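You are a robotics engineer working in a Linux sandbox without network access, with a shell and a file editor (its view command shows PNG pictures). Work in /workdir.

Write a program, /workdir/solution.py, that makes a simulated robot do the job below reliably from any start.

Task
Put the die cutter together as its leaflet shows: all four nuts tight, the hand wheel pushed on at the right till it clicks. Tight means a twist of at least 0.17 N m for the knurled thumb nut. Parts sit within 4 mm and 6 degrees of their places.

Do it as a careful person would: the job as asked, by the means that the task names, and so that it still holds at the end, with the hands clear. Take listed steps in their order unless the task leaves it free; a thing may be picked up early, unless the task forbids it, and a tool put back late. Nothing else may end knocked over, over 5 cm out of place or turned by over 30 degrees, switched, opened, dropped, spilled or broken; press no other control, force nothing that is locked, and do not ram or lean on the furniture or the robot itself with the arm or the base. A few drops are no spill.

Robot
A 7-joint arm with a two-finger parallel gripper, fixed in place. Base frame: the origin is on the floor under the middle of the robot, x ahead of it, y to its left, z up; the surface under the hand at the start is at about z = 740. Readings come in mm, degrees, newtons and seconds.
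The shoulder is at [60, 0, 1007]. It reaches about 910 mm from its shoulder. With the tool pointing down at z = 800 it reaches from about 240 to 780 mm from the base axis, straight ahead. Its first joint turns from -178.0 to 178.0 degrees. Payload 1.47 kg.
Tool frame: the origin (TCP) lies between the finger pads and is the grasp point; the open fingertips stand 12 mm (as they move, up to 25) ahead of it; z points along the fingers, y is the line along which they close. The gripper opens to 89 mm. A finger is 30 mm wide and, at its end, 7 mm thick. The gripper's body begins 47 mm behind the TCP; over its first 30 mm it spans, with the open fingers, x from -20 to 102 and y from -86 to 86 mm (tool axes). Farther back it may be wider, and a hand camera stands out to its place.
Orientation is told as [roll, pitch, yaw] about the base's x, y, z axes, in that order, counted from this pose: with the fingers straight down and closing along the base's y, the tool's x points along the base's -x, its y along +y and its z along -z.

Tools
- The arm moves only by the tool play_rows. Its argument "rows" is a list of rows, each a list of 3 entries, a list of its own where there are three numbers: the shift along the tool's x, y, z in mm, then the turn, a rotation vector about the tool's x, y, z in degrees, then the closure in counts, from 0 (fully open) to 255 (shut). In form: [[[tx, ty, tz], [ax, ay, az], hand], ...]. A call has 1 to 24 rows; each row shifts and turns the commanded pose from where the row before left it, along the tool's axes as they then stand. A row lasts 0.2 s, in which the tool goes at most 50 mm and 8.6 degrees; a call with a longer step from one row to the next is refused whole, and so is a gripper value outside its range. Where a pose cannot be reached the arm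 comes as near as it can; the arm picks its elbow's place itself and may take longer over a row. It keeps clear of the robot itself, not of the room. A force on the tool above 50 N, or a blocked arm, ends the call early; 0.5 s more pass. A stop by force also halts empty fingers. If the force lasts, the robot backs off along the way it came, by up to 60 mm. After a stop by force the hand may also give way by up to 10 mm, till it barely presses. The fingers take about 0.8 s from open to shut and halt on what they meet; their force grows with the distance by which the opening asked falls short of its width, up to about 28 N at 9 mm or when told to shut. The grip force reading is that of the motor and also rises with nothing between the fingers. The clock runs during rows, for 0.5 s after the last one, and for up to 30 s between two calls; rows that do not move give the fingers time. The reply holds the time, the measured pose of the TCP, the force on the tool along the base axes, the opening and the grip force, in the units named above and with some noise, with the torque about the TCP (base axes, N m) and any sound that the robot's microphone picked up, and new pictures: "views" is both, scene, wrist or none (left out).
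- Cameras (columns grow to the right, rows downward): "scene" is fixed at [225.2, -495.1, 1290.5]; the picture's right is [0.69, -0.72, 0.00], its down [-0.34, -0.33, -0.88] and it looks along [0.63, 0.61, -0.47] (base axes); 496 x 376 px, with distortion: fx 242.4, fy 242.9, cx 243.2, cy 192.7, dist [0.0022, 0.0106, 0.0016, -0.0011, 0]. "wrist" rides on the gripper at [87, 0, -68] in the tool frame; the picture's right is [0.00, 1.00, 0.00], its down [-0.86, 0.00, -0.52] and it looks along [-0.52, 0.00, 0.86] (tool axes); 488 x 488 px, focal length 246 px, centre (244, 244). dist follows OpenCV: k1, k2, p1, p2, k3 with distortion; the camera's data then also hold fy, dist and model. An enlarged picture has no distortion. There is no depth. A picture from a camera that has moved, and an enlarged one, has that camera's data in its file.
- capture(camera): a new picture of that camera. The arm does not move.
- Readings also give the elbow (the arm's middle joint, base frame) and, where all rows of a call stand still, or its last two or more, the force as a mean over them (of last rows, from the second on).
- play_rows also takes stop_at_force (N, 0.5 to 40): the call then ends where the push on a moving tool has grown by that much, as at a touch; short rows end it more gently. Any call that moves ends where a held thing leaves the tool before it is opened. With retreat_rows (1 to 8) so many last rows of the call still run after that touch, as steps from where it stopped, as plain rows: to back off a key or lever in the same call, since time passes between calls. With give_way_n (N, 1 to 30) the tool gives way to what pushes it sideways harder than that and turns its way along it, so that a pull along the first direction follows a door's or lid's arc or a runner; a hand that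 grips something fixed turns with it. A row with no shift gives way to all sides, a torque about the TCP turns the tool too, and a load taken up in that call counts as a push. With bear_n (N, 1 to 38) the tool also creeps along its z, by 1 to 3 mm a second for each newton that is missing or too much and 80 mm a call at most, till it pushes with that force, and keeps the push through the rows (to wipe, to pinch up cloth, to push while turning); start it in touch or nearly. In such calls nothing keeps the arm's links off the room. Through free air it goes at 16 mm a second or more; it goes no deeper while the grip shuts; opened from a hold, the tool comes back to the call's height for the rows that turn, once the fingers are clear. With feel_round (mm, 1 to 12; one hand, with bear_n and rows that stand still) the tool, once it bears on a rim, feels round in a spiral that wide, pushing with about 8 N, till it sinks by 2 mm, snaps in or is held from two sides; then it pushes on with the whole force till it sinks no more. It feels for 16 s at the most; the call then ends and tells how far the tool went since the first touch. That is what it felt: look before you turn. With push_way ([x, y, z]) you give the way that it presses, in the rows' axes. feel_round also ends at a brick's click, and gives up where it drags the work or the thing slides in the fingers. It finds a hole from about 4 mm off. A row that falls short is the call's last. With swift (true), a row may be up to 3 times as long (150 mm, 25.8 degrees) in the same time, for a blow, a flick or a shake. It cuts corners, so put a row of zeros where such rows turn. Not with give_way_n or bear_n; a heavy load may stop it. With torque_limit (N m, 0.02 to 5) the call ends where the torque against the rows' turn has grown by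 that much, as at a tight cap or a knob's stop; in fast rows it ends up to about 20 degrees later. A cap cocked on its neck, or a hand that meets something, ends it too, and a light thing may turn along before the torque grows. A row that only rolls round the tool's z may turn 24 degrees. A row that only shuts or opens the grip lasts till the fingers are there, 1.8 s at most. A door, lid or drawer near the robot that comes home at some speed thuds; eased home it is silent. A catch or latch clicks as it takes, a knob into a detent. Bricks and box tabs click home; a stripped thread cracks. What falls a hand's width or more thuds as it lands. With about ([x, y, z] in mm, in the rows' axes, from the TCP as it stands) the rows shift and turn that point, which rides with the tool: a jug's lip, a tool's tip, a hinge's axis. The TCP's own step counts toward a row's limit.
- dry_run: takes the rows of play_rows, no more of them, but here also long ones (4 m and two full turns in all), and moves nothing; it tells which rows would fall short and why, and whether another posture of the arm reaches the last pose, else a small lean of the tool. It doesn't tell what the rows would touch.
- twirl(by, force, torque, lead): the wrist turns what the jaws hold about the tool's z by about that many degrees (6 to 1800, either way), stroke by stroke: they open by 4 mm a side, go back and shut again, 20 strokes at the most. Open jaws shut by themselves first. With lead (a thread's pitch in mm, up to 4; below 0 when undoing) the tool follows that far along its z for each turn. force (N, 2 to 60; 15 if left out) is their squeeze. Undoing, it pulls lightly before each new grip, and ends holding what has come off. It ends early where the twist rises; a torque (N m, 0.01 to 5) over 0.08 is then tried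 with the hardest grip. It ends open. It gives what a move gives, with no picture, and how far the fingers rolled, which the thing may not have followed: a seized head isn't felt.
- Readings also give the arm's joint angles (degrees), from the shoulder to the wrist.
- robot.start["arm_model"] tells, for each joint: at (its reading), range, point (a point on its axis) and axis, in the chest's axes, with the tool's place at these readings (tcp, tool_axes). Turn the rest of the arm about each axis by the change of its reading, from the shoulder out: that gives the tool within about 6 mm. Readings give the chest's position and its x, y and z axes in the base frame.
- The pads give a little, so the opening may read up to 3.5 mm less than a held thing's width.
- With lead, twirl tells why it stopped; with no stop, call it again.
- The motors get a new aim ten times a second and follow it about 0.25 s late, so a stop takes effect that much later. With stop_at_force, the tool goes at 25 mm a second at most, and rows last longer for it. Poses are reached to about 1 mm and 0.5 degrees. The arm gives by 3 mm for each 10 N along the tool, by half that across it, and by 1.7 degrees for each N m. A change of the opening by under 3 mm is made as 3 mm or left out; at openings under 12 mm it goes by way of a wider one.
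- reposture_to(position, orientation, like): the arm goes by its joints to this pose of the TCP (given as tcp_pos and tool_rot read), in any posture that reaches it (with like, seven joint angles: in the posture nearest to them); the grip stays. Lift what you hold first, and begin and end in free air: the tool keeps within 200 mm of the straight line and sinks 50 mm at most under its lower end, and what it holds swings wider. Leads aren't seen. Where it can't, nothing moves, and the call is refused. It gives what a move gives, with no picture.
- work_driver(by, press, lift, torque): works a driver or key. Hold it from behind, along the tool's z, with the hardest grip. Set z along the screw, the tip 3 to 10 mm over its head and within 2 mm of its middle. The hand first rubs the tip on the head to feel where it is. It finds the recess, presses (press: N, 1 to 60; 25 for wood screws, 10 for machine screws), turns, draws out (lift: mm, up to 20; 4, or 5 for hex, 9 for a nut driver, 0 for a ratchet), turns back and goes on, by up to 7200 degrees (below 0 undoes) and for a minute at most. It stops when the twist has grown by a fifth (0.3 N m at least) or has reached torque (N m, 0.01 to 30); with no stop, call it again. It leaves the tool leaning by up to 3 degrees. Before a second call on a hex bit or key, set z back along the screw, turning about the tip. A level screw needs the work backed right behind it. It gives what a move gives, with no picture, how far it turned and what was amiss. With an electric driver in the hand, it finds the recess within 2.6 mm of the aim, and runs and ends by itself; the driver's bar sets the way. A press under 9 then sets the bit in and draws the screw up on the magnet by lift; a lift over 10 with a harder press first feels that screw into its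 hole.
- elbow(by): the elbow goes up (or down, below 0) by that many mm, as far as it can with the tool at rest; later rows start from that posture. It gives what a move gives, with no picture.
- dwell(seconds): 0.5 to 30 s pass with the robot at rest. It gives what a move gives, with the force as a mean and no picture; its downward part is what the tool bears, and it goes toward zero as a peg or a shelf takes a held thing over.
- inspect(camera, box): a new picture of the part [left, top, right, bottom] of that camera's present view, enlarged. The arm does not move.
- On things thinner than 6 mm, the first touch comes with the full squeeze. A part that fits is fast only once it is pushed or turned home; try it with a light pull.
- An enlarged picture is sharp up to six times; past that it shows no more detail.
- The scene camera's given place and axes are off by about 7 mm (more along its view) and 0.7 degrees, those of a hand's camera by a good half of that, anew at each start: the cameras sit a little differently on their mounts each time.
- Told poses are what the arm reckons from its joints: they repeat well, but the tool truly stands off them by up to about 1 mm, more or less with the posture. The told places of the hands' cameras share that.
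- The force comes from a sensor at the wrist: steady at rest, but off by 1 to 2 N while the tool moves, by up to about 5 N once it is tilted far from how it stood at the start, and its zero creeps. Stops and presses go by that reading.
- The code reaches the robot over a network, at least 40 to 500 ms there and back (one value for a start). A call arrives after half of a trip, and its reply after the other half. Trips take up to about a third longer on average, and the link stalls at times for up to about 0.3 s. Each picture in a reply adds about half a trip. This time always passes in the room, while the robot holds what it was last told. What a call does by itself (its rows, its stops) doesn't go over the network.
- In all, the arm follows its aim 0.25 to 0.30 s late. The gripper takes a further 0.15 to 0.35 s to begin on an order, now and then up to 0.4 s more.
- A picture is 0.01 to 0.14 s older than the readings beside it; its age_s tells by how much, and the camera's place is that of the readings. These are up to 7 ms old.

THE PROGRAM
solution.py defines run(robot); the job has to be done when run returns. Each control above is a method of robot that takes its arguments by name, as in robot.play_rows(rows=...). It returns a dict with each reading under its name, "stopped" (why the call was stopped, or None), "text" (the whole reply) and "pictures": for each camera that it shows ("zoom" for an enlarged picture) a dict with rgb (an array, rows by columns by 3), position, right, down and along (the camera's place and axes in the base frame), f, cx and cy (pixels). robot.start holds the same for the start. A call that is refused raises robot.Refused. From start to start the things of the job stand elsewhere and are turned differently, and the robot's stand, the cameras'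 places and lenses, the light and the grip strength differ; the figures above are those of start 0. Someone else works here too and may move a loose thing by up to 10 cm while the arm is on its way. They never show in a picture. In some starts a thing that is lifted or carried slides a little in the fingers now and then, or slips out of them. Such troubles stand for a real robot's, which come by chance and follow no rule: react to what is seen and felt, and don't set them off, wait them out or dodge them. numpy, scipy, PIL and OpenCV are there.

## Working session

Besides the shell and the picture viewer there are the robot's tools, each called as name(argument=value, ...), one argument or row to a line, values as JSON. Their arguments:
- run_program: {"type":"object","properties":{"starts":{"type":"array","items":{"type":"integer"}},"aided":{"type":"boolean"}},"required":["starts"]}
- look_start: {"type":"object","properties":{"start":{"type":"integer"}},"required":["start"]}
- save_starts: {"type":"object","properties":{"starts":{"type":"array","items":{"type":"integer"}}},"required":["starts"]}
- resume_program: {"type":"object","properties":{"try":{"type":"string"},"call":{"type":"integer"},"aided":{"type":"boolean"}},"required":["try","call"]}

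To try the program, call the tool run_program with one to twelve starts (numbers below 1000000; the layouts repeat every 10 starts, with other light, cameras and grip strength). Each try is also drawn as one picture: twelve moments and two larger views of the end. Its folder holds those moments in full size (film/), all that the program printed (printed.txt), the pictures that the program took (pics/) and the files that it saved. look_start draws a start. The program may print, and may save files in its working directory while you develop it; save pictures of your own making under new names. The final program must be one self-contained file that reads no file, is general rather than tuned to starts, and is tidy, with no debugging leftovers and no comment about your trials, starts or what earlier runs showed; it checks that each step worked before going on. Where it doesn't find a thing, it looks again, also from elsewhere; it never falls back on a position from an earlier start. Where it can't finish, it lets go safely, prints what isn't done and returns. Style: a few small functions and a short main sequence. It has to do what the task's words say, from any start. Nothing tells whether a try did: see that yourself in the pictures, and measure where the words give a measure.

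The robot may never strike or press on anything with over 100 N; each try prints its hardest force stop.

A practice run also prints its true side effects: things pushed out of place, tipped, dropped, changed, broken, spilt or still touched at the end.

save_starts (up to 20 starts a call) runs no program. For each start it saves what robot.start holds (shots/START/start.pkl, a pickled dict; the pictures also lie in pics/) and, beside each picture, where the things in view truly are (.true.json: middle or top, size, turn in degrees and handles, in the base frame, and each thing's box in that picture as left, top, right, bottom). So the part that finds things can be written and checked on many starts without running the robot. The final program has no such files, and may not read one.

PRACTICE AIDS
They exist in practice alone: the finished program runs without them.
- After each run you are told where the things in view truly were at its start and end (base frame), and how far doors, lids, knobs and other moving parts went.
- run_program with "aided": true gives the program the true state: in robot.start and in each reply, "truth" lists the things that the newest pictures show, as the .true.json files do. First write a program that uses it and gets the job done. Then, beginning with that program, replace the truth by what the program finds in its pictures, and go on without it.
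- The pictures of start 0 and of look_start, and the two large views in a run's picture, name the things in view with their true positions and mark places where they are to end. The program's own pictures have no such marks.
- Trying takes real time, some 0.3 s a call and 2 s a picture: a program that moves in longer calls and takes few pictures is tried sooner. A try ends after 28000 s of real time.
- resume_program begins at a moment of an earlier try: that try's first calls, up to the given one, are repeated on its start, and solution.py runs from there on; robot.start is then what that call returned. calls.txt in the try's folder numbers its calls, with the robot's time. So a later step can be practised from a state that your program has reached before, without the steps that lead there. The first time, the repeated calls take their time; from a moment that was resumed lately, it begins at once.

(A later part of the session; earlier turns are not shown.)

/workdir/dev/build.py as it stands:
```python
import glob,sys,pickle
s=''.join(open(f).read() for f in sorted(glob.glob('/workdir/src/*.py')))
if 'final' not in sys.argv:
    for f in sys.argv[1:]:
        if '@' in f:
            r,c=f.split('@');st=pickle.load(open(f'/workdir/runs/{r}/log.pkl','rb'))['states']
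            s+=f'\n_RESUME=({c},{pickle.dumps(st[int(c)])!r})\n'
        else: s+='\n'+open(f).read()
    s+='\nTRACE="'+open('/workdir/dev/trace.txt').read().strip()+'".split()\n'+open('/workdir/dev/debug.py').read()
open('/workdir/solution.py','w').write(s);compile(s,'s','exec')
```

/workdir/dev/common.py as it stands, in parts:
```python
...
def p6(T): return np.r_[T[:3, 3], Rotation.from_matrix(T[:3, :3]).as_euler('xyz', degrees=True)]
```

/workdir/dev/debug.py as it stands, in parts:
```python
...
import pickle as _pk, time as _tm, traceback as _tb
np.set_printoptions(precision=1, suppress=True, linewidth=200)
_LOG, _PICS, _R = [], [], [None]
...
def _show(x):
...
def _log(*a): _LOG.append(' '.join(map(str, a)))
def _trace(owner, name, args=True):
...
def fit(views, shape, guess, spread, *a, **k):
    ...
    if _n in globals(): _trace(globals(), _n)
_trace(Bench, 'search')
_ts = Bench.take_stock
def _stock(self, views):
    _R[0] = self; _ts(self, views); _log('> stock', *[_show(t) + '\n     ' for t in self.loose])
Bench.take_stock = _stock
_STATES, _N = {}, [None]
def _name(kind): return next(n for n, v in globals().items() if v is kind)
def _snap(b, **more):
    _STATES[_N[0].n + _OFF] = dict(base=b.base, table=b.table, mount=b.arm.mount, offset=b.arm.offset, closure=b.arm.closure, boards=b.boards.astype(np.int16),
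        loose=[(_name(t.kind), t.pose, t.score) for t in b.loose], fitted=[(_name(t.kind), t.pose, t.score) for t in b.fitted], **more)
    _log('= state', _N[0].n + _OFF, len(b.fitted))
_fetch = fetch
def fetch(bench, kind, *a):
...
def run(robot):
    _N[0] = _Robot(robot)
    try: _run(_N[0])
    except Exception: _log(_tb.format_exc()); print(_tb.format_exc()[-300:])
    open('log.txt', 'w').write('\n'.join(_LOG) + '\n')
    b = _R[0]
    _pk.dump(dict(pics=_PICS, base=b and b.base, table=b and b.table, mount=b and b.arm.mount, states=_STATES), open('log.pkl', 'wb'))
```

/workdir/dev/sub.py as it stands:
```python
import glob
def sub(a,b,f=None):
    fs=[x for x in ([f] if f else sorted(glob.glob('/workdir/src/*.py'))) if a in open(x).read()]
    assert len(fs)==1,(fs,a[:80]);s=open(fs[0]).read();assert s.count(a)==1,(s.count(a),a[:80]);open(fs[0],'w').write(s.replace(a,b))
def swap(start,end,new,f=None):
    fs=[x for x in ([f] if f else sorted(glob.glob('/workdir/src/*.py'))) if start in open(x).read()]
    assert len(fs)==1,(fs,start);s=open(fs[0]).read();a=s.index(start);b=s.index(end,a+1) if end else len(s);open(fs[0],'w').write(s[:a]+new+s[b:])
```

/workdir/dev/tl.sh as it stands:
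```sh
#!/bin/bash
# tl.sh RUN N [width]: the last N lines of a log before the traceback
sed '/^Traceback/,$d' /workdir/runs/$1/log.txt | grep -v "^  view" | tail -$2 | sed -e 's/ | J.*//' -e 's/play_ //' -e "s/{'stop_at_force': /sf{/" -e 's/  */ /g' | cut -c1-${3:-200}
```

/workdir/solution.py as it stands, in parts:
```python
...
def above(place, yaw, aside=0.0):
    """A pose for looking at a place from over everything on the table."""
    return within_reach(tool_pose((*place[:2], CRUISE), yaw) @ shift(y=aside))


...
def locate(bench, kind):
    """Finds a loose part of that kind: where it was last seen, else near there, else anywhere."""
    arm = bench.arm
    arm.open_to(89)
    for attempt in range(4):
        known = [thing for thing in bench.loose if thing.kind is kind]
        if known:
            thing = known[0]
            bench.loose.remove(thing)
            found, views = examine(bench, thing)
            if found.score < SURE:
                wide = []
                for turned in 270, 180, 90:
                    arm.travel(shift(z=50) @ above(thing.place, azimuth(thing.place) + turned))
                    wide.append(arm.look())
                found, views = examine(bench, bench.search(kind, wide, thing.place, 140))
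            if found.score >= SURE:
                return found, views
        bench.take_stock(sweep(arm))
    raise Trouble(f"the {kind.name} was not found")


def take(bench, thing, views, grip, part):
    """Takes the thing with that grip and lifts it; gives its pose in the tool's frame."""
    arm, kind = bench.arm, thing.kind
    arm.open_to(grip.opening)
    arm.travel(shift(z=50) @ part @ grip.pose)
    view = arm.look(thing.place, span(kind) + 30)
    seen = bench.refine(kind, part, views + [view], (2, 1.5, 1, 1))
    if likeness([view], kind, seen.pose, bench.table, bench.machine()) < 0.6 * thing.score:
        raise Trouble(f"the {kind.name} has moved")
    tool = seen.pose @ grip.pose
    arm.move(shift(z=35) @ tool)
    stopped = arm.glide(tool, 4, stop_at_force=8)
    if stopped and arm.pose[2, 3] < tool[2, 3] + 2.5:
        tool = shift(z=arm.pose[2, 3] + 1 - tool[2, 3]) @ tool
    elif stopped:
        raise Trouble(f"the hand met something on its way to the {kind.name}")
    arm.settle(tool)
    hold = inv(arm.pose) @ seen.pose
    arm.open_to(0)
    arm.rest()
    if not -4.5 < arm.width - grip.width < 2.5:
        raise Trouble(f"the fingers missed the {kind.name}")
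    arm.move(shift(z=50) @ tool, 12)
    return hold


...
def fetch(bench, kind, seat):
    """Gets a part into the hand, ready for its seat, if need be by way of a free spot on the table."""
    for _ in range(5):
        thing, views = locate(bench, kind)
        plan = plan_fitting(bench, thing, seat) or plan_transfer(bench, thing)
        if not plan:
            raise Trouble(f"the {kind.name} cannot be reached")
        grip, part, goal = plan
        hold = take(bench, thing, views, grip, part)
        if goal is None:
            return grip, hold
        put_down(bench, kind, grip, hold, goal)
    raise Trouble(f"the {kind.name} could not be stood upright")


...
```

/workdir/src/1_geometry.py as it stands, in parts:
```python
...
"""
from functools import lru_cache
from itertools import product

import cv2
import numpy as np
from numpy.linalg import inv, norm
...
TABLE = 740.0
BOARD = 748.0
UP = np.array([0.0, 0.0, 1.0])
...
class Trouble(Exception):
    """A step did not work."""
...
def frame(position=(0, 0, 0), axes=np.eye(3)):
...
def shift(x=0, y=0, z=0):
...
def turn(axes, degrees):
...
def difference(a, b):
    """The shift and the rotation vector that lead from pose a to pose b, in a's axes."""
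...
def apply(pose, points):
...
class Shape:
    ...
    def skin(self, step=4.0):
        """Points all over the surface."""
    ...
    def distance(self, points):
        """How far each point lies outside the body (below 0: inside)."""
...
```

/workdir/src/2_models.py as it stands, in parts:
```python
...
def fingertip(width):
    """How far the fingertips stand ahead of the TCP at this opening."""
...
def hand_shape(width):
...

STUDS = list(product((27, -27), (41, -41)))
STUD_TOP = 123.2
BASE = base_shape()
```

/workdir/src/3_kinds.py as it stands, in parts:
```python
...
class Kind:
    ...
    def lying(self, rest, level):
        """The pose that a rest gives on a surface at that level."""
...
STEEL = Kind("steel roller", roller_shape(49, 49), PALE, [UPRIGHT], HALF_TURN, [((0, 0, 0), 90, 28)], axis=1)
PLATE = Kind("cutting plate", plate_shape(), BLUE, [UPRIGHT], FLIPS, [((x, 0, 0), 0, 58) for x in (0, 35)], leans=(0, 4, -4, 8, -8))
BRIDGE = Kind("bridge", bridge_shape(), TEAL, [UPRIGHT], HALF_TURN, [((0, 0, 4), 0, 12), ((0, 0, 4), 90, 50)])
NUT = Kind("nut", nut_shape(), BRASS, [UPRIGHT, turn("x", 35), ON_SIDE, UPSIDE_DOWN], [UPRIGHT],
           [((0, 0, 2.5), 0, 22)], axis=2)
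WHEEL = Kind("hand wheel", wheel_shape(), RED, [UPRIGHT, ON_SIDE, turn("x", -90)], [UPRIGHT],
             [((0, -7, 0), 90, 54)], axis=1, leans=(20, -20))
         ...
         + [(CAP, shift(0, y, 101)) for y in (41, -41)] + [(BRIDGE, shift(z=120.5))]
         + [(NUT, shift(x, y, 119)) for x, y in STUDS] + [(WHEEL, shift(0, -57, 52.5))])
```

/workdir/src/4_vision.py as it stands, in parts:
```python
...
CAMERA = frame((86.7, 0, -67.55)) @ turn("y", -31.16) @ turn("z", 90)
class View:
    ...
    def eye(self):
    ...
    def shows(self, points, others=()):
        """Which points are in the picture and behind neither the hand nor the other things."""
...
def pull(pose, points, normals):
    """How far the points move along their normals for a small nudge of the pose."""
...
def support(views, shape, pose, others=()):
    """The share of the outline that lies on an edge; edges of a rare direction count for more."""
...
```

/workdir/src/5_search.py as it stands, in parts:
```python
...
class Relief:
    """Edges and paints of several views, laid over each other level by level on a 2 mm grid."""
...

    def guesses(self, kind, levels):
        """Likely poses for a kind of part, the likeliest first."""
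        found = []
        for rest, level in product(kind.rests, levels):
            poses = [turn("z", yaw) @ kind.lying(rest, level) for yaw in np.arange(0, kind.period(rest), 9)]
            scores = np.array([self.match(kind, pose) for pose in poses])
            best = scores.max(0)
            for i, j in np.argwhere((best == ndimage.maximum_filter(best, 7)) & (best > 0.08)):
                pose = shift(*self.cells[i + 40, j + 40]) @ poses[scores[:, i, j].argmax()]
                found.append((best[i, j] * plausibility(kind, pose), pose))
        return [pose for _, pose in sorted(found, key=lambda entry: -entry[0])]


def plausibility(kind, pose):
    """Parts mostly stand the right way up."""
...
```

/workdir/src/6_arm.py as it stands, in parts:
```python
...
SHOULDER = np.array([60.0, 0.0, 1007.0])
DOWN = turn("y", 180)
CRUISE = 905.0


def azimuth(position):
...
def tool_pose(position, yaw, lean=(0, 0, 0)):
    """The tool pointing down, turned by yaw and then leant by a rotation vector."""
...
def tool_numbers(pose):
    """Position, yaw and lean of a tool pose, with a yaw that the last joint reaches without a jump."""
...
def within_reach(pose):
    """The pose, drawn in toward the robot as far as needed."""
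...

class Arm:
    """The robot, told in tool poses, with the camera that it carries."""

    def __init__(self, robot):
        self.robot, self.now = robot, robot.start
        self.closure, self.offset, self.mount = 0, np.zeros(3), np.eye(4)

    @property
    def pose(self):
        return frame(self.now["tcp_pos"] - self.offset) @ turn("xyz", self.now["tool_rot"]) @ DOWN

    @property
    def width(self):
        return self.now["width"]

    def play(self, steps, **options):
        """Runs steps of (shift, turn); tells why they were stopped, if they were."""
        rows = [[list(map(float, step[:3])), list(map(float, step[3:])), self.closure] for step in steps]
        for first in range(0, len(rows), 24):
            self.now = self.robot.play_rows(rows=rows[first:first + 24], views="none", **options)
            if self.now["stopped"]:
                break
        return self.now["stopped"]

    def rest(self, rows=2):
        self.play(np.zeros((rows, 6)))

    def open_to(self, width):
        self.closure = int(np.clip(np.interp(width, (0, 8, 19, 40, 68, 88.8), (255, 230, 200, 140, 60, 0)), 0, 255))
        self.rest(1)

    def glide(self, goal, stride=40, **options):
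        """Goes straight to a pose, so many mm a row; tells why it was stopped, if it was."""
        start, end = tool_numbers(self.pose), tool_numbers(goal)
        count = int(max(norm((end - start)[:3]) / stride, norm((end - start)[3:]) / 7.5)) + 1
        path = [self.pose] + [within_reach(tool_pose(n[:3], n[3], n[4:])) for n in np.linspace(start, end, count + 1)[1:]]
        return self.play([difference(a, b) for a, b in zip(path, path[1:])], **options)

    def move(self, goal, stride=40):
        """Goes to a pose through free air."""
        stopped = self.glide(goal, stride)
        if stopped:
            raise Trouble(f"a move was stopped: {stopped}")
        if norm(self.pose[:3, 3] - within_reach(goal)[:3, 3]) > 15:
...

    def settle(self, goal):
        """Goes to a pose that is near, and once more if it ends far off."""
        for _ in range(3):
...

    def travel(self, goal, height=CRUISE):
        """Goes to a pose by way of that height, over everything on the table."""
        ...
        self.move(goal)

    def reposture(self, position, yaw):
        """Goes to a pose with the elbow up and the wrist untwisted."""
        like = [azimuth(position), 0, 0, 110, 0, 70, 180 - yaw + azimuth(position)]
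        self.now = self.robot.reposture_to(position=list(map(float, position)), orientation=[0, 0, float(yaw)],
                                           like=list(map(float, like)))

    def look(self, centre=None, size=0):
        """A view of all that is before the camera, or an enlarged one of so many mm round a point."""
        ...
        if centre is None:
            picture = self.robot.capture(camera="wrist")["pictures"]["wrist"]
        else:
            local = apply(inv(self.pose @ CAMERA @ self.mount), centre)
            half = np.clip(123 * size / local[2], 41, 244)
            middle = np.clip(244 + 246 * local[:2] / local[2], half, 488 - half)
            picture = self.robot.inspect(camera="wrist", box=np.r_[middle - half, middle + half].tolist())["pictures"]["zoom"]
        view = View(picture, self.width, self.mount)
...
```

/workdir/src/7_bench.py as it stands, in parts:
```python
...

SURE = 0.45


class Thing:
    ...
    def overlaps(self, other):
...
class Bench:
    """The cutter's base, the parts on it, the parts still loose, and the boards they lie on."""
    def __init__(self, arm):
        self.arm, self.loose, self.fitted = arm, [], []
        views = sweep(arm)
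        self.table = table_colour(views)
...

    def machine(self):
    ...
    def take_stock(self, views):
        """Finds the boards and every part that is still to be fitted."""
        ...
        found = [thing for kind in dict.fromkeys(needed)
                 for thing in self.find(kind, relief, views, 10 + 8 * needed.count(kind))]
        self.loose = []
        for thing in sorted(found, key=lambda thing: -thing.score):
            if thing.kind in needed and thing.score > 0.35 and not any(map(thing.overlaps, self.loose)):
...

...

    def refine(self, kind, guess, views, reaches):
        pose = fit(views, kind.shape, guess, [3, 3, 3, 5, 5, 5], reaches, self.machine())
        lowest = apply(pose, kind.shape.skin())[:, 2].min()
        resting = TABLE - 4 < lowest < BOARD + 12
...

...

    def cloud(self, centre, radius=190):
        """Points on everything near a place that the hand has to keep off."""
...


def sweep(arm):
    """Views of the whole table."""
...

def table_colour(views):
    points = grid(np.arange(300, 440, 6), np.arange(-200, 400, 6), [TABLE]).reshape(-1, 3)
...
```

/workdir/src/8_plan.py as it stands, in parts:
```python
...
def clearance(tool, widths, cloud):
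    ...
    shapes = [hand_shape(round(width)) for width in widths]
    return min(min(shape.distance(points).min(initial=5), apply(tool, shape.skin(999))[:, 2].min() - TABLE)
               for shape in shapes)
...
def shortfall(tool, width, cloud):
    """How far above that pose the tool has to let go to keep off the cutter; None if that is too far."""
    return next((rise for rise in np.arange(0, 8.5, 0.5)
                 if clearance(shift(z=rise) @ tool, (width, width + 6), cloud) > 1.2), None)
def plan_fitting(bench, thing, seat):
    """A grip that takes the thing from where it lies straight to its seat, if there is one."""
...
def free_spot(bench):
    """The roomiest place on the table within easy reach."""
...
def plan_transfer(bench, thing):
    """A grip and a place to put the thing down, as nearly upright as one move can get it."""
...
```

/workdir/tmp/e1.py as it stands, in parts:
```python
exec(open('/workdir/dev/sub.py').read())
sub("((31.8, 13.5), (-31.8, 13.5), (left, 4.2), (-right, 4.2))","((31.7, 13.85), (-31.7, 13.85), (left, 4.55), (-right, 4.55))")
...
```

```bash
cd /workdir && cat > tmp/e2.py <<'EOF'
exec(open('/workdir/dev/sub.py').read())
sub("leans=(0, 4, -4, 8, -8))","\n             leans=(0, 4, -4, 6, -6))")
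sub("for x in (0, 35)], \n","for x in (0, 35)],\n")
sub("[(NUT, shift(x, y, 119)) for x, y in STUDS] + [(WHEEL, shift(0, -57, 52.5))])","[(NUT, shift(x, y, 126)) for x, y in STUDS] + [(WHEEL, shift(0, -58.5, 52.5))])\nTHREAD = 7.0  # how far a nut runs down from where it is set on")
sub("STUDS = list(product((27, -27), (41, -41)))","STUDS = [(27, 41), (-27, -41), (27, -41), (-27, 41)]")
sub("CRUISE = 905.0","CRUISE = 905.0\nOVER_ALL = 884.0")
swap("class Arm:","    def rest(",'''class Arm:
    """The robot, told in tool poses, with its camera and its load (a thing in the tool's frame)."""

    def __init__(self, robot):
        self.robot, self.now = robot, robot.start
        self.closure, self.offset, self.mount = 0, np.zeros(3), np.eye(4)
        self.load, self.clicked = None, False

    @property
    def pose(self):
        return frame(self.now["tcp_pos"] - self.offset) @ turn("xyz", self.now["tool_rot"]) @ DOWN

    @property
    def width(self):
        return self.now["width"]

    def call(self, control, **arguments):
        try:
            return getattr(self.robot, control)(**arguments)
        except self.robot.Refused as refusal:
            raise Trouble(f"the robot refused: {refusal}") from None

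    def act(self, control, **arguments):
        """Runs a control that moves the arm; tells why it was stopped, if it was."""
        self.now = self.call(control, **arguments)
        stopped = self.now["stopped"] or ""
        self.clicked |= bool(re.search("heard:.*(snap|click)", self.now["text"]))
        if self.load and ("left the tool" in stopped or self.width < 2):
            name, self.load = self.load.kind.name, None
            raise Trouble(f"the {name} slipped out of the fingers")
        return stopped

    def play(self, steps, **options):
        """Runs steps of (shift, turn); tells why they were stopped, if they were."""
        rows = [[list(map(float, step[:3])), list(map(float, step[3:])), self.closure] for step in steps]
        for first in range(0, len(rows), 24):
            stopped = self.act("play_rows", rows=rows[first:first + 24], views="none", **options)
            if stopped:
                return stopped

''')
sub("import cv2\n","import cv2\n");sub("from functools import lru_cache\n","import re\nfrom functools import lru_cache\n")
swap("    def travel(","    def reposture(",'''    def hang(self, pose):
        """How far hand and load reach below the TCP in that pose."""
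        points = hand_shape(round(self.width)).skin(999)
        if self.load:
            points = np.vstack([points, apply(self.load.pose, self.load.kind.shape.skin())])
        return -(points @ pose[2, :3]).min()

    def travel(self, goal):
        """Goes to a pose over everything on the table, and slowly with a load."""
        height, stride = OVER_ALL + max(self.hang(self.pose), self.hang(goal)), 20 if self.load else 40
        for pose in self.pose, goal:
            if pose[2, 3] < height - 3:
                self.move(shift(z=height - pose[2, 3]) @ pose, stride)
        self.move(goal, stride)

''')
sub('''        self.now = self.robot.reposture_to(position=list(map(float, position)), orientation=[0, 0, float(yaw)],
                                           like=list(map(float, like)))''','''        self.act("reposture_to", position=list(map(float, position)), orientation=[0, 0, float(yaw)],
                 like=list(map(float, like)))''')
sub('self.robot.capture(camera="wrist")','self.call("capture", camera="wrist")')
sub('''            picture = self.robot.inspect(camera="wrist", box=np.r_[middle - half, middle + half].tolist())["pictures"]["zoom"]''','''            corners = np.r_[middle - half, middle + half].tolist()
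            picture = self.call("inspect", camera="wrist", box=corners)["pictures"]["zoom"]''')
sub("half = np.clip(123 * size / local[2], 41, 244)","half = np.clip(123 * size / max(local[2], 1), 41, 244)")
# bench
sub("self.arm, self.loose, self.fitted = arm, [], []\n        views = sweep(arm)","self.arm, self.loose, self.fitted, self.ghosts = arm, [], [], []\n        views = sweep(arm, 0)")
swap("        self.loose = []\n        for thing in sorted(found","    def refine(",'''        for thing in found:
            thing.score *= 0.7 ** sum(ghost.kind is thing.kind and ghost.overlaps(thing) for ghost in self.ghosts)
        self.loose = []
        for thing in sorted(found, key=lambda thing: -thing.score):
            if thing.kind in needed and thing.score > 0.33 and not any(map(thing.overlaps, self.loose)):
                self.loose.append(thing)
                needed.remove(thing.kind)

    def find(self, kind, guesses, views):
        """Things that may be a part of that kind, each with its score."""
        things = []
        for guess in guesses:
            near = [view for view in views if view.shows(guess[None, :3, 3], self.machine())[0]]
            near = sorted(near, key=lambda view: norm(view.eye - guess[:3, 3]) / view.focal)[:4]
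            if near:
                things.append(self.refine(kind, guess, near, (5, 4, 3, 2, 2, 1.5, 1.5)))
        return things

''')
sub('''                 for thing in self.find(kind, relief, views, 10 + 8 * needed.count(kind))]''','''                 for thing in self.find(kind, relief.guesses(kind, kind.rests, LEVELS)[:14 + 10 * needed.count(kind)], views)]''')
swap("        lowest = apply(pose, kind.shape.skin())","    def cloud(",'''        skin = apply(pose, kind.shape.skin())
        gap = min(shape.distance(apply(inv(place), skin)).min() for shape, place in self.machine())
        resting = gap > -3 and skin[:, 2].min() > TABLE - 4 and (gap < 3 or skin[:, 2].min() < BOARD + 12)
        score = likeness(views, kind, pose, self.table, self.machine()) * plausibility(kind, pose)
        return Thing(kind, pose, score * (1 if resting and len(views) > 1 else 0.6))

    def search(self, near, views, radius, rests, levels, tries=10):
        """The best match for a thing within so many mm of it, leaving out parts known to be others."""
        relief = Relief(views, near.place[:2] - radius, near.place[:2] + radius, self.table, self.machine())
        things = self.find(near.kind, [near.pose] + relief.guesses(near.kind, rests, levels)[:tries], views)
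        things = [thing for thing in things if not any(map(thing.overlaps, self.loose + self.fitted))]
        return max(things, key=lambda thing: thing.score, default=Thing(near.kind, near.pose, 0))

''')
sub("SURE = 0.45","SURE = 0.45\nLEVELS = TABLE, BOARD, BOARD + 8")
sub("    def guesses(self, kind, levels):","    def guesses(self, kind, rests, levels):");sub("product(kind.rests, levels)","product(rests, levels)")
swap("def sweep(arm):","def table_colour",'''def sweep(arm, aside):
    """Views of the whole table, from places that lie so many degrees further round."""
    views = []
    arm.travel(shift(z=max(0, 950 - arm.pose[2, 3])) @ arm.pose)
    arm.open_to(89)
    for radius, bearings, side in ((350, range(-46, 65, 22), 90), (520, range(58, -43, -20), 270),
                                   (665, range(-34, 60, 13), 90)):
        for bearing in np.add(bearings, aside):
            place = SHOULDER + apply(turn("z", bearing), np.array([radius, 0, -57]))
            arm.travel(tool_pose(place, bearing + side))
            views.append(arm.look())
    return views


''')
# plan
sub("apply(tool, shape.skin(999))[:, 2].min() - TABLE)","apply(tool, shape.skin(999))[:, 2].min() - TABLE + 1)")
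sub("np.arange(0, 8.5, 0.5)","np.arange(0, 11, 0.5)")
EOF
python tmp/e2.py
cat > src/9_job.py <<'EOF'


# ------------------------------------------------------------------ taking a part

def above(place, yaw, aside=0.0):
    """A pose for looking at a place from over everything on the table."""
    return within_reach(tool_pose((*place[:2], CRUISE), yaw) @ shift(y=aside))


def span(kind):
    return norm(np.ptp(kind.shape.skin(), axis=0))


def close_views(arm, thing, turns=(135, 225)):
    """Enlarged views of a thing from several sides."""
    views = []
    for turned in turns:
        arm.travel(above(thing.place, azimuth(thing.place) + turned, -45))
        if arm.closure:
            arm.open_to(89)
        views.append(arm.look(thing.place, span(thing.kind) + 45))
    return views


def locate(bench, kind):
    """Finds a loose part of that kind: where it was last seen, or else anywhere on the table."""
    for aside in 5, -5, 9, None:
        for thing in [thing for thing in bench.loose if thing.kind is kind]:
            bench.loose.remove(thing)
            views = close_views(bench.arm, thing)
            found = bench.search(thing, views, 24, kind.rests, LEVELS)
            if found.score >= SURE:
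                return found, views
            bench.ghosts.append(thing)
            break
        if aside:
            bench.take_stock(sweep(bench.arm, aside))
    raise Trouble(f"the {kind.name} was not found")


def take(bench, thing, views, grip, part):
    """Takes the thing with that grip and lifts it."""
    arm, kind = bench.arm, thing.kind
    arm.open_to(grip.opening)
    arm.travel(shift(z=50) @ part @ grip.pose)
    view = arm.look(thing.place, span(kind) + 30)
    part = bench.refine(kind, part, views + [view], (2, 1.5, 1, 1)).pose
    if likeness([view], kind, part, bench.table, bench.machine()) < 0.5 * thing.score:
        raise Trouble(f"the {kind.name} is no longer where it was")
    tool = part @ grip.pose
    if not arm.glide(tool, 4, stop_at_force=8):
        arm.settle(tool)
    if np.abs(difference(arm.pose, tool)).max() > 3:
        raise Trouble(f"the hand did not get down to the {kind.name}")
    hold = inv(arm.pose) @ part
    arm.open_to(0)
    arm.rest()
    if not -4.5 < arm.width - grip.width < 2.5:
        arm.open_to(grip.opening)
        raise Trouble(f"the fingers missed the {kind.name}")
    arm.load = Thing(kind, hold)
    if arm.glide(shift(z=30) @ tool, 5, stop_at_force=20):
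        let_go(arm)
        raise Trouble(f"the {kind.name} did not come free")


def see_load(arm):
    """Looks how the load sits in the fingers: it can slide along the pads and swivel between them."""
    load, shape = arm.load, arm.load.kind.shape
    view = arm.look(apply(arm.pose, load.place), span(load.kind) + 15)
    tool, across = view.told @ inv(CAMERA), np.abs(load.pose[1, :3])
    spread, pads = np.r_[2 - 1.7 * across, 0.15 + 3 * across], shift(z=fingertip(arm.width) - 5)
    slips = [(0, 0, 0), (0, 5, 0), (0, 10, 0), (5, 2, 0), (-5, 2, 0), (0, 2, 8), (0, 2, -8), (0, 2, 18), (0, 2, -18)]
    fits = [fit([view], shape, tool @ pads @ shift(x, 0, z) @ turn("y", swivel) @ inv(pads) @ load.pose, spread,
                (4, 3, 2, 1.5, 1, 0.7, 0.7)) for x, z, swivel in slips]
    scores = [support([view], shape, pose) for pose in fits]
    best = 0 if scores[0] > max(scores) - 0.04 else np.argmax(scores)
    arm.load = Thing(load.kind, inv(tool) @ fits[best], scores[best])
    return arm.load.pose


def let_go(arm):
    arm.load = None
    arm.open_to(min(arm.width + 7, 89))
    arm.rest()
    arm.move(shift(z=40) @ arm.pose, 10)


def put_down(bench, goal):
    """Sets the load down on the table."""
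    arm, kind = bench.arm, arm_kind(bench)
    arm.travel(shift(z=50) @ goal @ inv(arm.load.pose))
    tool = goal @ inv(see_load(arm))
    if not arm.glide(shift(z=7) @ tool, 4, stop_at_force=5):
        arm.glide(shift(z=-2) @ tool, 1, stop_at_force=3)
    let_go(arm)
    bench.loose.insert(0, Thing(kind, goal))


def fetch(bench, kind, place):
    """Gets a part into the hand, ready for its place, if need be by way of a free spot on the table."""
    for _ in range(5):
        thing, views = locate(bench, kind)
        plan = plan_fitting(bench, thing, bench.base @ place) or plan_transfer(bench, thing)
        if not plan:
            raise Trouble(f"the {kind.name} cannot be reached")
        grip, part, goal = plan
        take(bench, thing, views, grip, part)
        if goal is None:
            return
        put_down(bench, goal)
    raise Trouble(f"the {kind.name} could not be stood upright")


def free_hand(bench):
    """Sets down what the hand still holds."""
    arm = bench.arm
    if arm.load:
        spot, held = free_spot(bench), arm.pose @ arm.load.pose
        rest = turn("z", azimuth(spot) - azimuth(held[:3, 3])) @ frame(axes=held[:3, :3])
        put_down(bench, shift(*spot[:2]) @ arm.load.kind.lying(rest, TABLE))


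# ------------------------------------------------------------------ fitting a part

def line_up(bench, place, away):
    """Holds the load that far away from its place and looks at it and the base; gives the tool's goal."""
    arm = bench.arm
    arm.travel(away @ bench.base @ place @ inv(arm.load.pose))
    hold = see_load(arm)
    view = arm.look(apply(bench.base, 90 * UP), 170)
    others = bench.machine()[1:] + [(arm.load.kind.shape, arm.pose @ hold)]
    base = fit([view], BASE, bench.base, [0.4, 0.4, 0.1, 0.01, 0.01, 0.1], (2, 1.5, 1, 0.7), others)
    tool = base @ place @ inv(hold)
    if shortfall(tool, round(arm.width), bench.cloud(base[:3, 3])) is None:
        raise Trouble(f"the {arm.load.kind.name} sits askew in the fingers")
    return tool


def sink(arm, goal):
    """Slides the load down to a pose; tells whether it got there."""
    for _ in range(4):
        if arm.pose[2, 3] > goal[2, 3] + 6:
            arm.glide(shift(z=4) @ goal, 4, stop_at_force=12)
    if arm.pose[2, 3] < goal[2, 3] + 8:
        arm.glide(shift(z=-0.5) @ goal, 1, stop_at_force=6)
    return arm.pose[2, 3] < goal[2, 3] + 2.5


def lower_on(bench, place):
    """Lowers the load over or between the studs to its place."""
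    arm, kind = bench.arm, bench.arm.load.kind
    entry = STUD_TOP - apply(place, kind.shape.skin())[:, 2].min()
    for attempt in range(4):
        tool = line_up(bench, place, shift(z=entry + 14))
        short = shortfall(tool, round(arm.width), bench.cloud(bench.base[:3, 3]))
        arm.settle(shift(z=entry + 3) @ tool)
        if arm.glide(shift(z=max(entry - 5, 0)) @ tool, 1, stop_at_force=4) and attempt:
            arm.play(np.zeros((2, 6)), bear_n=5, feel_round=3)
        if arm.pose[2, 3] < tool[2, 3] + entry - 2 and sink(arm, shift(z=short) @ tool):
            return let_go(arm)
        arm.move(shift(z=entry + 14) @ tool, 5)
    raise Trouble(f"the {kind.name} does not go down to its place")


def push_on(bench, place):
    """Pushes the wheel onto its shaft till it clicks, or else holds against a light pull."""
    arm, way = bench.arm, bench.base[:3, 1]
    out, arm.clicked = shift(*-21 * way), False
    for _ in range(3):
        tool = line_up(bench, place, shift(z=8) @ out)
        arm.settle(out @ tool)
        arm.glide(shift(*way) @ tool, 1, stop_at_force=5)
        if not arm.clicked:
            arm.play(np.zeros((2, 6)), bear_n=35, feel_round=3, push_way=(way @ arm.pose[:3, :3]).tolist())
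        if arm.clicked or arm.glide(out @ arm.pose, 1, stop_at_force=4):
            return let_go(arm)
    raise Trouble("the hand wheel does not click on")


def sits(bench, kind, place, tolerance=2.8):
    """Looks whether a part sits at that place on the base."""
    seat = Thing(kind, bench.base @ place)
    views = close_views(bench.arm, seat)
    pose = fit(views, kind.shape, seat.pose, [1, 1, 1, 3, 3, 3], (4, 3, 2, 1.5, 1, 1), bench.machine())
    error = difference(seat.pose, pose)
    return (likeness(views, kind, pose, bench.table, bench.machine()) > SURE
            and norm(error[:3]) < tolerance and norm(error[3:]) < 5 * tolerance / 2.8)


def fit_part(bench, kind, place):
    """Brings a part to its place, starting afresh where something goes wrong."""
    for attempt in range(6):
        try:
            fetch(bench, kind, place)
            (push_on if kind is WHEEL else lower_on)(bench, place)
        except Trouble as trouble:
            print(f"Trying again: {trouble}.")
            free_hand(bench)
        if sits(bench, kind, place, 4 if kind is NUT else 2.8):
            return
        bench.take_stock(sweep(bench.arm, 2 * attempt))
    raise Trouble(f"the {kind.name} could not be fitted")


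def twirl(arm, degrees, torque, **options):
    """Turns the nut between the fingers; tells whether the twist rose to that torque."""
    return "torque asked" in arm.act("twirl", by=degrees, torque=torque, force=15, **options)


def tighten(bench, place):
    """Runs down a nut that was set on its stud, tightens it and tries the twist once more."""
    arm, home = bench.arm, shift(z=-THREAD) @ place
    tool = tool_pose(apply(bench.base @ home, 22 * UP), 180)
    arm.open_to(34)
    arm.travel(shift(z=THREAD + 25) @ tool)
    arm.move(shift(z=THREAD) @ tool, 5)
    for _ in range(7):
        if twirl(arm, 1800, 0.2, lead=1):
            twirl(arm, 90, 0.28)
            if twirl(arm, 60, 0.2):
                break
        arm.move(tool_pose((*tool[:2, 3], max(arm.pose[2, 3], tool[2, 3])), tool_numbers(arm.pose)[3]))
    else:
        raise Trouble("a nut does not get tight")
    if not sits(bench, NUT, home, 2):
        raise Trouble("a nut is stuck above the bridge")
    return home


def assemble(bench):
    for kind, place in STEPS[len(bench.fitted):]:
        fit_part(bench, kind, place)
        if kind is NUT:
            place = tighten(bench, place)
        bench.fitted.append(Thing(kind, bench.base @ place))


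def run(robot):
    arm = Arm(robot)
    arm.reposture((400, -200, 1000), 60)
    assemble(Bench(arm))
    arm.travel(tool_pose((400, 0, 1000), 180))
EOF
sed -i 's/    arm, kind = bench.arm, arm_kind(bench)/    arm, kind = bench.arm, bench.arm.load.kind/' src/9_job.py
echo "find_base plan_fitting plan_transfer take see_load line_up put_down lower_on sink sits twirl tighten push_on locate" > dev/trace.txt
python - <<'EOF'
s=open('/workdir/dev/debug.py').read()
s=s.replace("np.set_printoptions(precision=1","import warnings; warnings.simplefilter('ignore')\nnp.set_printoptions(precision=1")
s=s.replace("_trace(Bench, 'search')","""_trace(Bench, 'search')
import sys as _sys
_lk = likeness
def likeness(views, kind, pose, *a):
    r = _lk(views, kind, pose, *a); f = _sys._getframe(1)
    if f.f_code.co_name in ('take', 'sits'): _log('> likeness', f.f_code.co_name, kind.name, f'{r:.2f}', _show(f.f_locals.get('error', '')))
    return r
if 'see_load' in globals():
    _sl = see_load
    def see_load(arm):
        a = arm.load.pose; r = _sl(arm); _log('> slide', arm.load.kind.name, difference(inv(a), inv(r)), f's{arm.load.score:.2f}', 'grip', arm.now['grasp_force']); return r
def print(*a): _log('P', *a)""").replace("; print(_tb.format_exc()[-300:])","; _sys.stdout.write(_tb.format_exc()[-120:])")
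open('/workdir/dev/debug.py','w').write(s)
EOF
python dev/build.py 010_start4@474 && cat > tmp/x3.py <<'EOF'
STEPS = STEPS[:11]
EOF
python dev/build.py tmp/x3.py 010_start4@474
```

```text
(no output)
```

resume_program(
  try="010_start4",
  call=474,
)

```text
start 4: the program ran to its end; ended at 920 s after 58 calls; force stops 0; side effects: none; picture: runs/015_start4/film.png
truly, at the start (base frame, mm): tall bearing block middle [652.0, -148.0, 763.0], turned -64.0 degrees; tall bearing block middle [664.0, 236.0, 771.0], turned 43.0 degrees; short bearing block middle [517.0, 403.0, 758.0], turned 32.0 degrees; short bearing block middle [746.0, -101.0, 758.0], turned 9.0 degrees; bearing cap middle [674.0, 329.0, 754.0], turned 9.0 degrees; bearing cap middle [524.0, 182.0, 754.0], turned 33.0 degrees; cutting plate middle [701.0, 119.0, 759.0], turned -89.0 degrees; top bridge middle [769.0, 294.0, 761.0], turned 58.0 degrees; black drive roller middle [674.0, -295.0, 762.0], turned -2.0 degrees; steel top roller middle [739.0, -290.0, 762.0], turned -2.0 degrees; hand wheel middle [602.0, -295.0, 775.0], turned -74.0 degrees; knurled thumb nut middle [503.0, -178.0, 747.0], turned 148.0 degrees; knurled thumb nut middle [404.0, -227.0, 747.0], turned -25.0 degrees; knurled thumb nut middle [460.0, -257.0, 747.0], turned -146.0 degrees; knurled thumb nut middle [506.0, -327.0, 755.0], turned 59.0 degrees; wide parts board middle [640.0, 193.0, 748.0], turned -89.0 degrees
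truly, at the end (base frame, mm): tall bearing block middle [565.0, -29.0, 775.0], turned -90.0 degrees; tall bearing block middle [565.0, -111.0, 775.0], turned 90.0 degrees; short bearing block middle [565.0, -111.0, 816.0], turned -90.0 degrees; short bearing block middle [565.0, -30.0, 816.0], turned 90.0 degrees; bearing cap middle [565.0, -28.0, 841.0], turned -90.0 degrees; bearing cap middle [565.0, -111.0, 841.0], turned 90.0 degrees; cutting plate middle [565.0, -70.0, 809.0], turned -90.0 degrees; top bridge middle [565.0, -70.0, 860.0], turned -90.0 degrees; black drive roller middle [565.0, -77.0, 792.0], turned 0.0 degrees; steel top roller middle [566.0, -70.0, 829.0], turned -180.0 degrees; hand wheel middle [601.0, -295.0, 775.0], turned -74.0 degrees; knurled thumb nut middle [503.0, -178.0, 747.0], turned 148.0 degrees; knurled thumb nut middle [592.0, -29.0, 859.0], turned -62.0 degrees; knurled thumb nut middle [460.0, -257.0, 747.0], turned -146.0 degrees; knurled thumb nut middle [505.0, -327.0, 755.0], turned 59.0 degrees; wide parts board middle [640.0, 193.0, 748.0], turned -89.0 degrees
```

```bash
cd /workdir; dev/tl.sh 015_start4 42 190 | grep -v TEXT
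```

```text
> lower_on ( [ 27. 41. 126. 0. 0. 0.]) => None cpu0
 #504 t706 7 [625.4, 0.4, 908.6] [0.0, 0.1, 131.9] F [-0.2, 0.3, 0.0] w 29.6 
 #505 t707 1 [626.2, 1.0, 905.1] [-0.1, 0.1, 132.0] F [0.3, -0.3, -0.1] w 29.6 
 #506 t709 1 [626.0, 1.2, 904.7] [-0.1, 0.1, 132.1] F [0.3, -0.3, -0.1] w 88.7 
 #507 t710 1 [626.0, 1.2, 904.7] [-0.1, 0.1, 132.1] F [0.2, -0.2, 0.0] w 88.7 
 #509 t713 12 [562.2, 4.6, 905.0] [0.1, -0.1, -137.8] F [-0.1, -0.4, 0.0] w 88.7 
 #510 t714 1 [562.4, 4.1, 905.0] [0.1, -0.1, -138.0] F [0.1, -0.2, 0.0] w 88.7 
> likeness sits nut 0.66 [ 0.4 0.4 -0.7 0. -0.3 -0. ]
> sits ( nut [ 27. 41. 126. 0. 0. 0.] 4) => True cpu0
 #512 t716 1 [562.4, 4.2, 905.0] [0.1, -0.1, -138.0] F [0.0, -0.1, 0.0] w 34.0 
 #513 t716 1 [562.3, 4.6, 908.6] [0.1, -0.1, -138.0] F [0.5, 0.0, 0.0] w 34.0 
 #514 t718 6 [592.0, -28.6, 914.2] [-0.2, -0.3, 180.0] F [0.3, 0.1, 0.1] w 34.0 
 #515 t720 6 [592.6, -30.4, 887.8] [0.1, 0.3, -179.9] F [0.2, -0.1, 0.3] w 34.0 
 #516 t782 twirl 0 {'by': 1800, 'torque': 0.2, 'force': 15, 'lead': 1} [592.2, -28.9, 886.2] [0.2, 0.1, 29.4] F [-0.1, -0.2, 0.6] w 34.0 
> twirl ( 1800 0.20) => False cpu0
 #517 t783 1 [592.2, -28.9, 886.2] [0.2, 0.1, 29.4] F [-0.2, -0.3, 0.5] w 34.0 
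 #518 t844 twirl 0 {'by': 1800, 'torque': 0.2, 'force': 15, 'lead': 1} [592.2, -29.2, 885.1] [0.5, -0.7, 39.2] F [0.0, -0.3, 0.0] w 34.0 
> twirl ( 1800 0.20) => False cpu0
 #519 t845 1 [591.6, -28.5, 885.2] [0.0, 0.1, 39.1] F [0.2, -0.2, 0.3] w 34.0 
 #520 t878 twirl 0 {'by': 1800, 'torque': 0.2, 'force': 15, 'lead': 1} [592.6, -28.5, 884.7] [0.3, 0.0, -137.7] F [0.1, 0.2, 0.1] w 33.7 STOP the twist at the wrist rose to the torque asked 
> twirl ( 1800 0.20) => True cpu0
 #521 t894 twirl 0 {'by': 90, 'torque': 0.28, 'force': 15} [591.9, -28.5, 884.3] [0.4, 0.1, 149.8] F [0.1, -0.3, 0.2] w 34.3 STOP the twist at the wrist rose to the torque asked for
> twirl ( 90 0.28) => True cpu0
 #522 t908 twirl 0 {'by': 60, 'torque': 0.2, 'force': 15} [591.9, -28.3, 884.1] [0.6, 0.2, 144.2] F [0.0, -0.2, 0.0] w 33.7 STOP the twist at the wrist rose to the torque asked for
> twirl ( 60 0.20) => True cpu0
 #523 t909 1 [591.4, -28.8, 908.7] [0.6, 0.2, 144.1] F [-0.1, -0.2, 0.1] w 33.7 
 #524 t910 2 [625.7, 1.6, 909.0] [0.1, 0.0, 132.1] F [0.3, -0.9, -0.2] w 33.7 
 #525 t911 1 [625.7, 1.1, 905.2] [0.2, -0.1, 132.1] F [0.0, 0.0, 0.3] w 33.7 
 #526 t912 1 [625.7, 1.2, 905.2] [0.2, -0.1, 132.1] F [0.2, 0.1, 0.4] w 88.4 
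 #527 t913 1 [625.7, 1.2, 905.2] [0.2, -0.1, 132.1] F [0.1, 0.0, 0.4] w 88.4 
 #529 t916 12 [562.0, 4.5, 904.6] [0.1, 0.4, -138.3] F [0.2, 0.0, 0.0] w 88.4 
 #530 t917 1 [562.2, 4.4, 904.8] [0.1, 0.4, -138.5] F [0.2, -0.1, -0.1] w 88.4 
> likeness sits nut 0.66 [0.1 0.2 0.1 0.1 0.2 0. ]
> sits ( nut [ 27. 41. 119. 0. 0. 0.] 2) => True cpu0
> tighten ( [ 27. 41. 126. 0. 0. 0.]) => [ 27. 41. 119. 0. 0. 0.] cpu0
= state 531 11
 #532 t920 6 [399.7, -1.4, 1000.6] [0.0, -0.1, -179.7] F [-0.2, 0.0, 0.3] w 88.4 
```

```bash
cd /workdir && cat > tmp/e3.py <<'EOF'
exec(open('/workdir/dev/sub.py').read())
swap("    tool = tool_pose(apply(bench.base @ home, 22 * UP), 180)",'    else:\n        raise Trouble("a nut does not get tight")','''    tcp = apply(bench.base @ home, 22 * UP)
    arm.open_to(34)
    arm.travel(tool_pose(tcp + 30 * UP, 180))
    for rise in 5, 2.5, 1, 1, 1, 1, 1:
        arm.move(tool_pose(tcp + rise * UP, tool_numbers(arm.pose)[3]), 5)
        if twirl(arm, 1800, 0.2, lead=1):
            twirl(arm, 90, 0.28)
            if twirl(arm, 60, 0.2):
                break
''')
EOF
python tmp/e3.py; python dev/build.py; cat > dev/rep.sh <<'EOF'
#!/bin/bash
# rep.sh RUNPREFIX: troubles and how far each start got
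for d in /workdir/runs/$1_start*; do echo "== $(basename $d) $(grep '^= state' $d/log.txt | tail -1) $(grep -o 'grip [0-9.]*$' $d/log.txt | head -1)"; awk '/^  #/{c=$1} /^P /{print "  " c, $0} /^[A-Za-z<>_.]*(Trouble|Error)/{print "  END", $0}' $d/log.txt | cut -c1-${2:-140}; done
EOF
chmod +x dev/rep.sh
```

```text
(no output)
```

run_program(
  starts=[20,21,22,23,24,25,26,27,28,29],
)

```text
start 20: the simulator could not run this start; take another

start 21: the simulator could not run this start; take another

start 22: the simulator could not run this start; take another

start 23: the simulator could not run this start; take another

start 24: the simulator could not run this start; take another

start 25: the simulator could not run this start; take another

start 26: the simulator could not run this start; take another

start 27: the simulator could not run this start; take another

start 28: the simulator could not run this start; take another

start 29: the simulator could not run this start; take another
```

```bash
cd /workdir; dev/rep.sh 016
```

```text
== 016_start20  
== 016_start21  
== 016_start22  
== 016_start23  
== 016_start24  
== 016_start25  
== 016_start26  
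== 016_start27  
== 016_start28  
== 016_start29  grep: /workdir/runs/016_start20/log.txt: No such file or directory
grep: /workdir/runs/016_start20/log.txt: No such file or directory
awk: fatal: cannot open file `/workdir/runs/016_start20/log.txt' for reading: No such file or directory
grep: /workdir/runs/016_start21/log.txt: No such file or directory
grep: /workdir/runs/016_start21/log.txt: No such file or directory
awk: fatal: cannot open file `/workdir/runs/016_start21/log.txt' for reading: No such file or directory
grep: /workdir/runs/016_start22/log.txt: No such file or directory
grep: /workdir/runs/016_start22/log.txt: No such file or directory
awk: fatal: cannot open file `/workdir/runs/016_start22/log.txt' for reading: No such file or directory
grep: /workdir/runs/016_start23/log.txt: No such file or directory
grep: /workdir/runs/016_start23/log.txt: No such file or directory
awk: fatal: cannot open file `/workdir/runs/016_start23/log.txt' for reading: No such file or directory
grep: /workdir/runs/016_start24/log.txt: No such file or directory
grep: /workdir/runs/016_start24/log.txt: No such file or directory
awk: fatal: cannot open file `/workdir/runs/016_start24/log.txt' for reading: No such file or directory
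grep: /workdir/runs/016_start25/log.txt: No such file or directory
grep: /workdir/runs/016_start25/log.txt: No such file or directory
awk: fatal: cannot open file `/workdir/runs/016_start25/log.txt' for reading: No such file or directory
grep: /workdir/runs/016_start26/log.txt: No such file or directory
grep: /workdir/runs/016_start26/log.txt: No such file or directory
awk: fatal: cannot open file `/workdir/runs/016_start26/log.txt' for reading: No such file or directory
grep: /workdir/runs/016_start27/log.txt: No such file or directory
grep: /workdir/runs/016_start27/log.txt: No such file or directory
awk: fatal: cannot open file `/workdir/runs/016_start27/log.txt' for reading: No such file or directory
grep: /workdir/runs/016_start28/log.txt: No such file or directory
grep: /workdir/runs/016_start28/log.txt: No such file or directory
awk: fatal: cannot open file `/workdir/runs/016_start28/log.txt' for reading: No such file or directory
grep: /workdir/runs/016_start29/log.txt: No such file or directory
grep: /workdir/runs/016_start29/log.txt: No such file or directory
awk: fatal: cannot open file `/workdir/runs/016_start29/log.txt' for reading: No such file or directory
```

```bash
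cd /workdir && ls -la runs/016_start20 runs/016_start25 | head -30; free -m; df -h /workdir /tmp | cat; du -sh runs; du -sh runs/010_start4/*; cat /sys/fs/cgroup/memory.max /sys/fs/cgroup/memory.peak /sys/fs/cgroup/memory.events 2>/dev/null; ps aux --sort=-rss | head -5 | cut -c1-160
```

```text
runs/016_start20:
total 76
drwxr-xr-x  4 agent agent  4096 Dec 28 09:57 .
drwxr-xr-x 42 agent agent  4096 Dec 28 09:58 ..
drwxr-xr-x  2 agent agent  4096 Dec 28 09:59 .link
drwxr-xr-x  2 agent agent  4096 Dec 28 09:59 pics
-rw-r--r--  1 agent agent     0 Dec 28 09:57 printed.txt
-rw-r--r--  1 agent agent 58426 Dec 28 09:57 solution.py

runs/016_start25:
total 76
drwxr-xr-x  4 agent agent  4096 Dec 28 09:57 .
drwxr-xr-x 42 agent agent  4096 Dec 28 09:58 ..
drwxr-xr-x  2 agent agent  4096 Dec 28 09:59 .link
drwxr-xr-x  2 agent agent  4096 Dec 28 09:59 pics
-rw-r--r--  1 agent agent     0 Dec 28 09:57 printed.txt
-rw-r--r--  1 agent agent 58426 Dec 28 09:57 solution.py
               total        used        free      shared  buff/cache   available
Mem:            3984         234        3856          13          36        3750
Swap:              0           0           0
Filesystem      Size  Used Avail Use% Mounted on
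/dev/vda        252G  2.4G   79G   3% /
/dev/vda        252G  2.4G   79G   3% /
1.1G	runs
12K	runs/010_start4/calls.txt
2.5M	runs/010_start4/film
1.3M	runs/010_start4/film.png
63M	runs/010_start4/log.pkl
64K	runs/010_start4/log.txt
34M	runs/010_start4/pics
0	runs/010_start4/printed.txt
52K	runs/010_start4/solution.py
USER       PID %CPU %MEM    VSZ   RSS TTY      STAT START   TIME COMMAND
root         1  0.2  0.2  62044 11464 ?        S<Ll 07:23   0:28 /process_api --firecracker-init --addr 0.0.0.0:2024 --max-ws-buffer-size 32768 --block-local-co
agent     8502  0.0  0.1   7112  4232 ?        R    10:12   0:00 ps aux --sort=-rss
agent      440  0.0  0.0   6020  3504 ?        Ss   07:23   0:00 bash /dev/fd/3
```

```bash
cd /workdir && for s in 20 21 22 23 24 25 26 27 28 29; do echo -n "$(ls runs/016_start$s/pics | grep -c png) "; done; echo; dmesg 2>&1 | grep -i -E "oom|killed" | tail -5; cat > tmp/mem.py <<'EOF'
exec(open('/workdir/dev/common.py').read())
import resource
rss=lambda: resource.getrusage(resource.RUSAGE_SELF).ru_maxrss//1024
print('imports',rss())
b=load('010_start3');v=b.views(range(20));b.fitted=[];print('views',rss())
t=time.process_time();b.take_stock(v);print('stock',rss(),time.process_time()-t)
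for t in b.loose: print(t.kind.name,p6(t.pose).round(),round(t.score,2))
EOF
OMP_NUM_THREADS=1 OPENBLAS_NUM_THREADS=1 python tmp/mem.py
```

```text
28 28 28 28 28 28 28 28 28 28 
imports 84
views 178
stock 659 61.393252921
cap [662. 373. 756.  -0.   0.  16.] 0.87
nut [ 415. -102.  747.    2.   -3.    9.] 0.84
tall block [479. 160. 763.   0.  -0.  13.] 0.83
cutting plate [736. 269. 760.   1.  -0.  -0.] 0.82
tall block [437. -32. 763.   0.   0.  10.] 0.81
nut [ 567. -132.  755.    0.   -1.   -0.] 0.78
cap [702. 187. 753.  -4.  -8. 111.] 0.77
short block [462. 481. 760.   0.  -0.  93.] 0.76
nut [587. -88. 754.  -0.  -1.   9.] 0.75
short block [548. 364. 768.   0.  -0.  22.] 0.73
drive roller [ 718. -162.  762.   -1.    0.   -9.] 0.72
steel roller [ 782. -172.  764.    0.   -0.  171.] 0.71
nut [ 546. -241.  750.   41.   -2.  -10.] 0.7
bridge [816. 367. 761.   5.   2.  75.] 0.7
hand wheel [ 647. -152.  774.   -0.   -0.   -9.] 0.69
```

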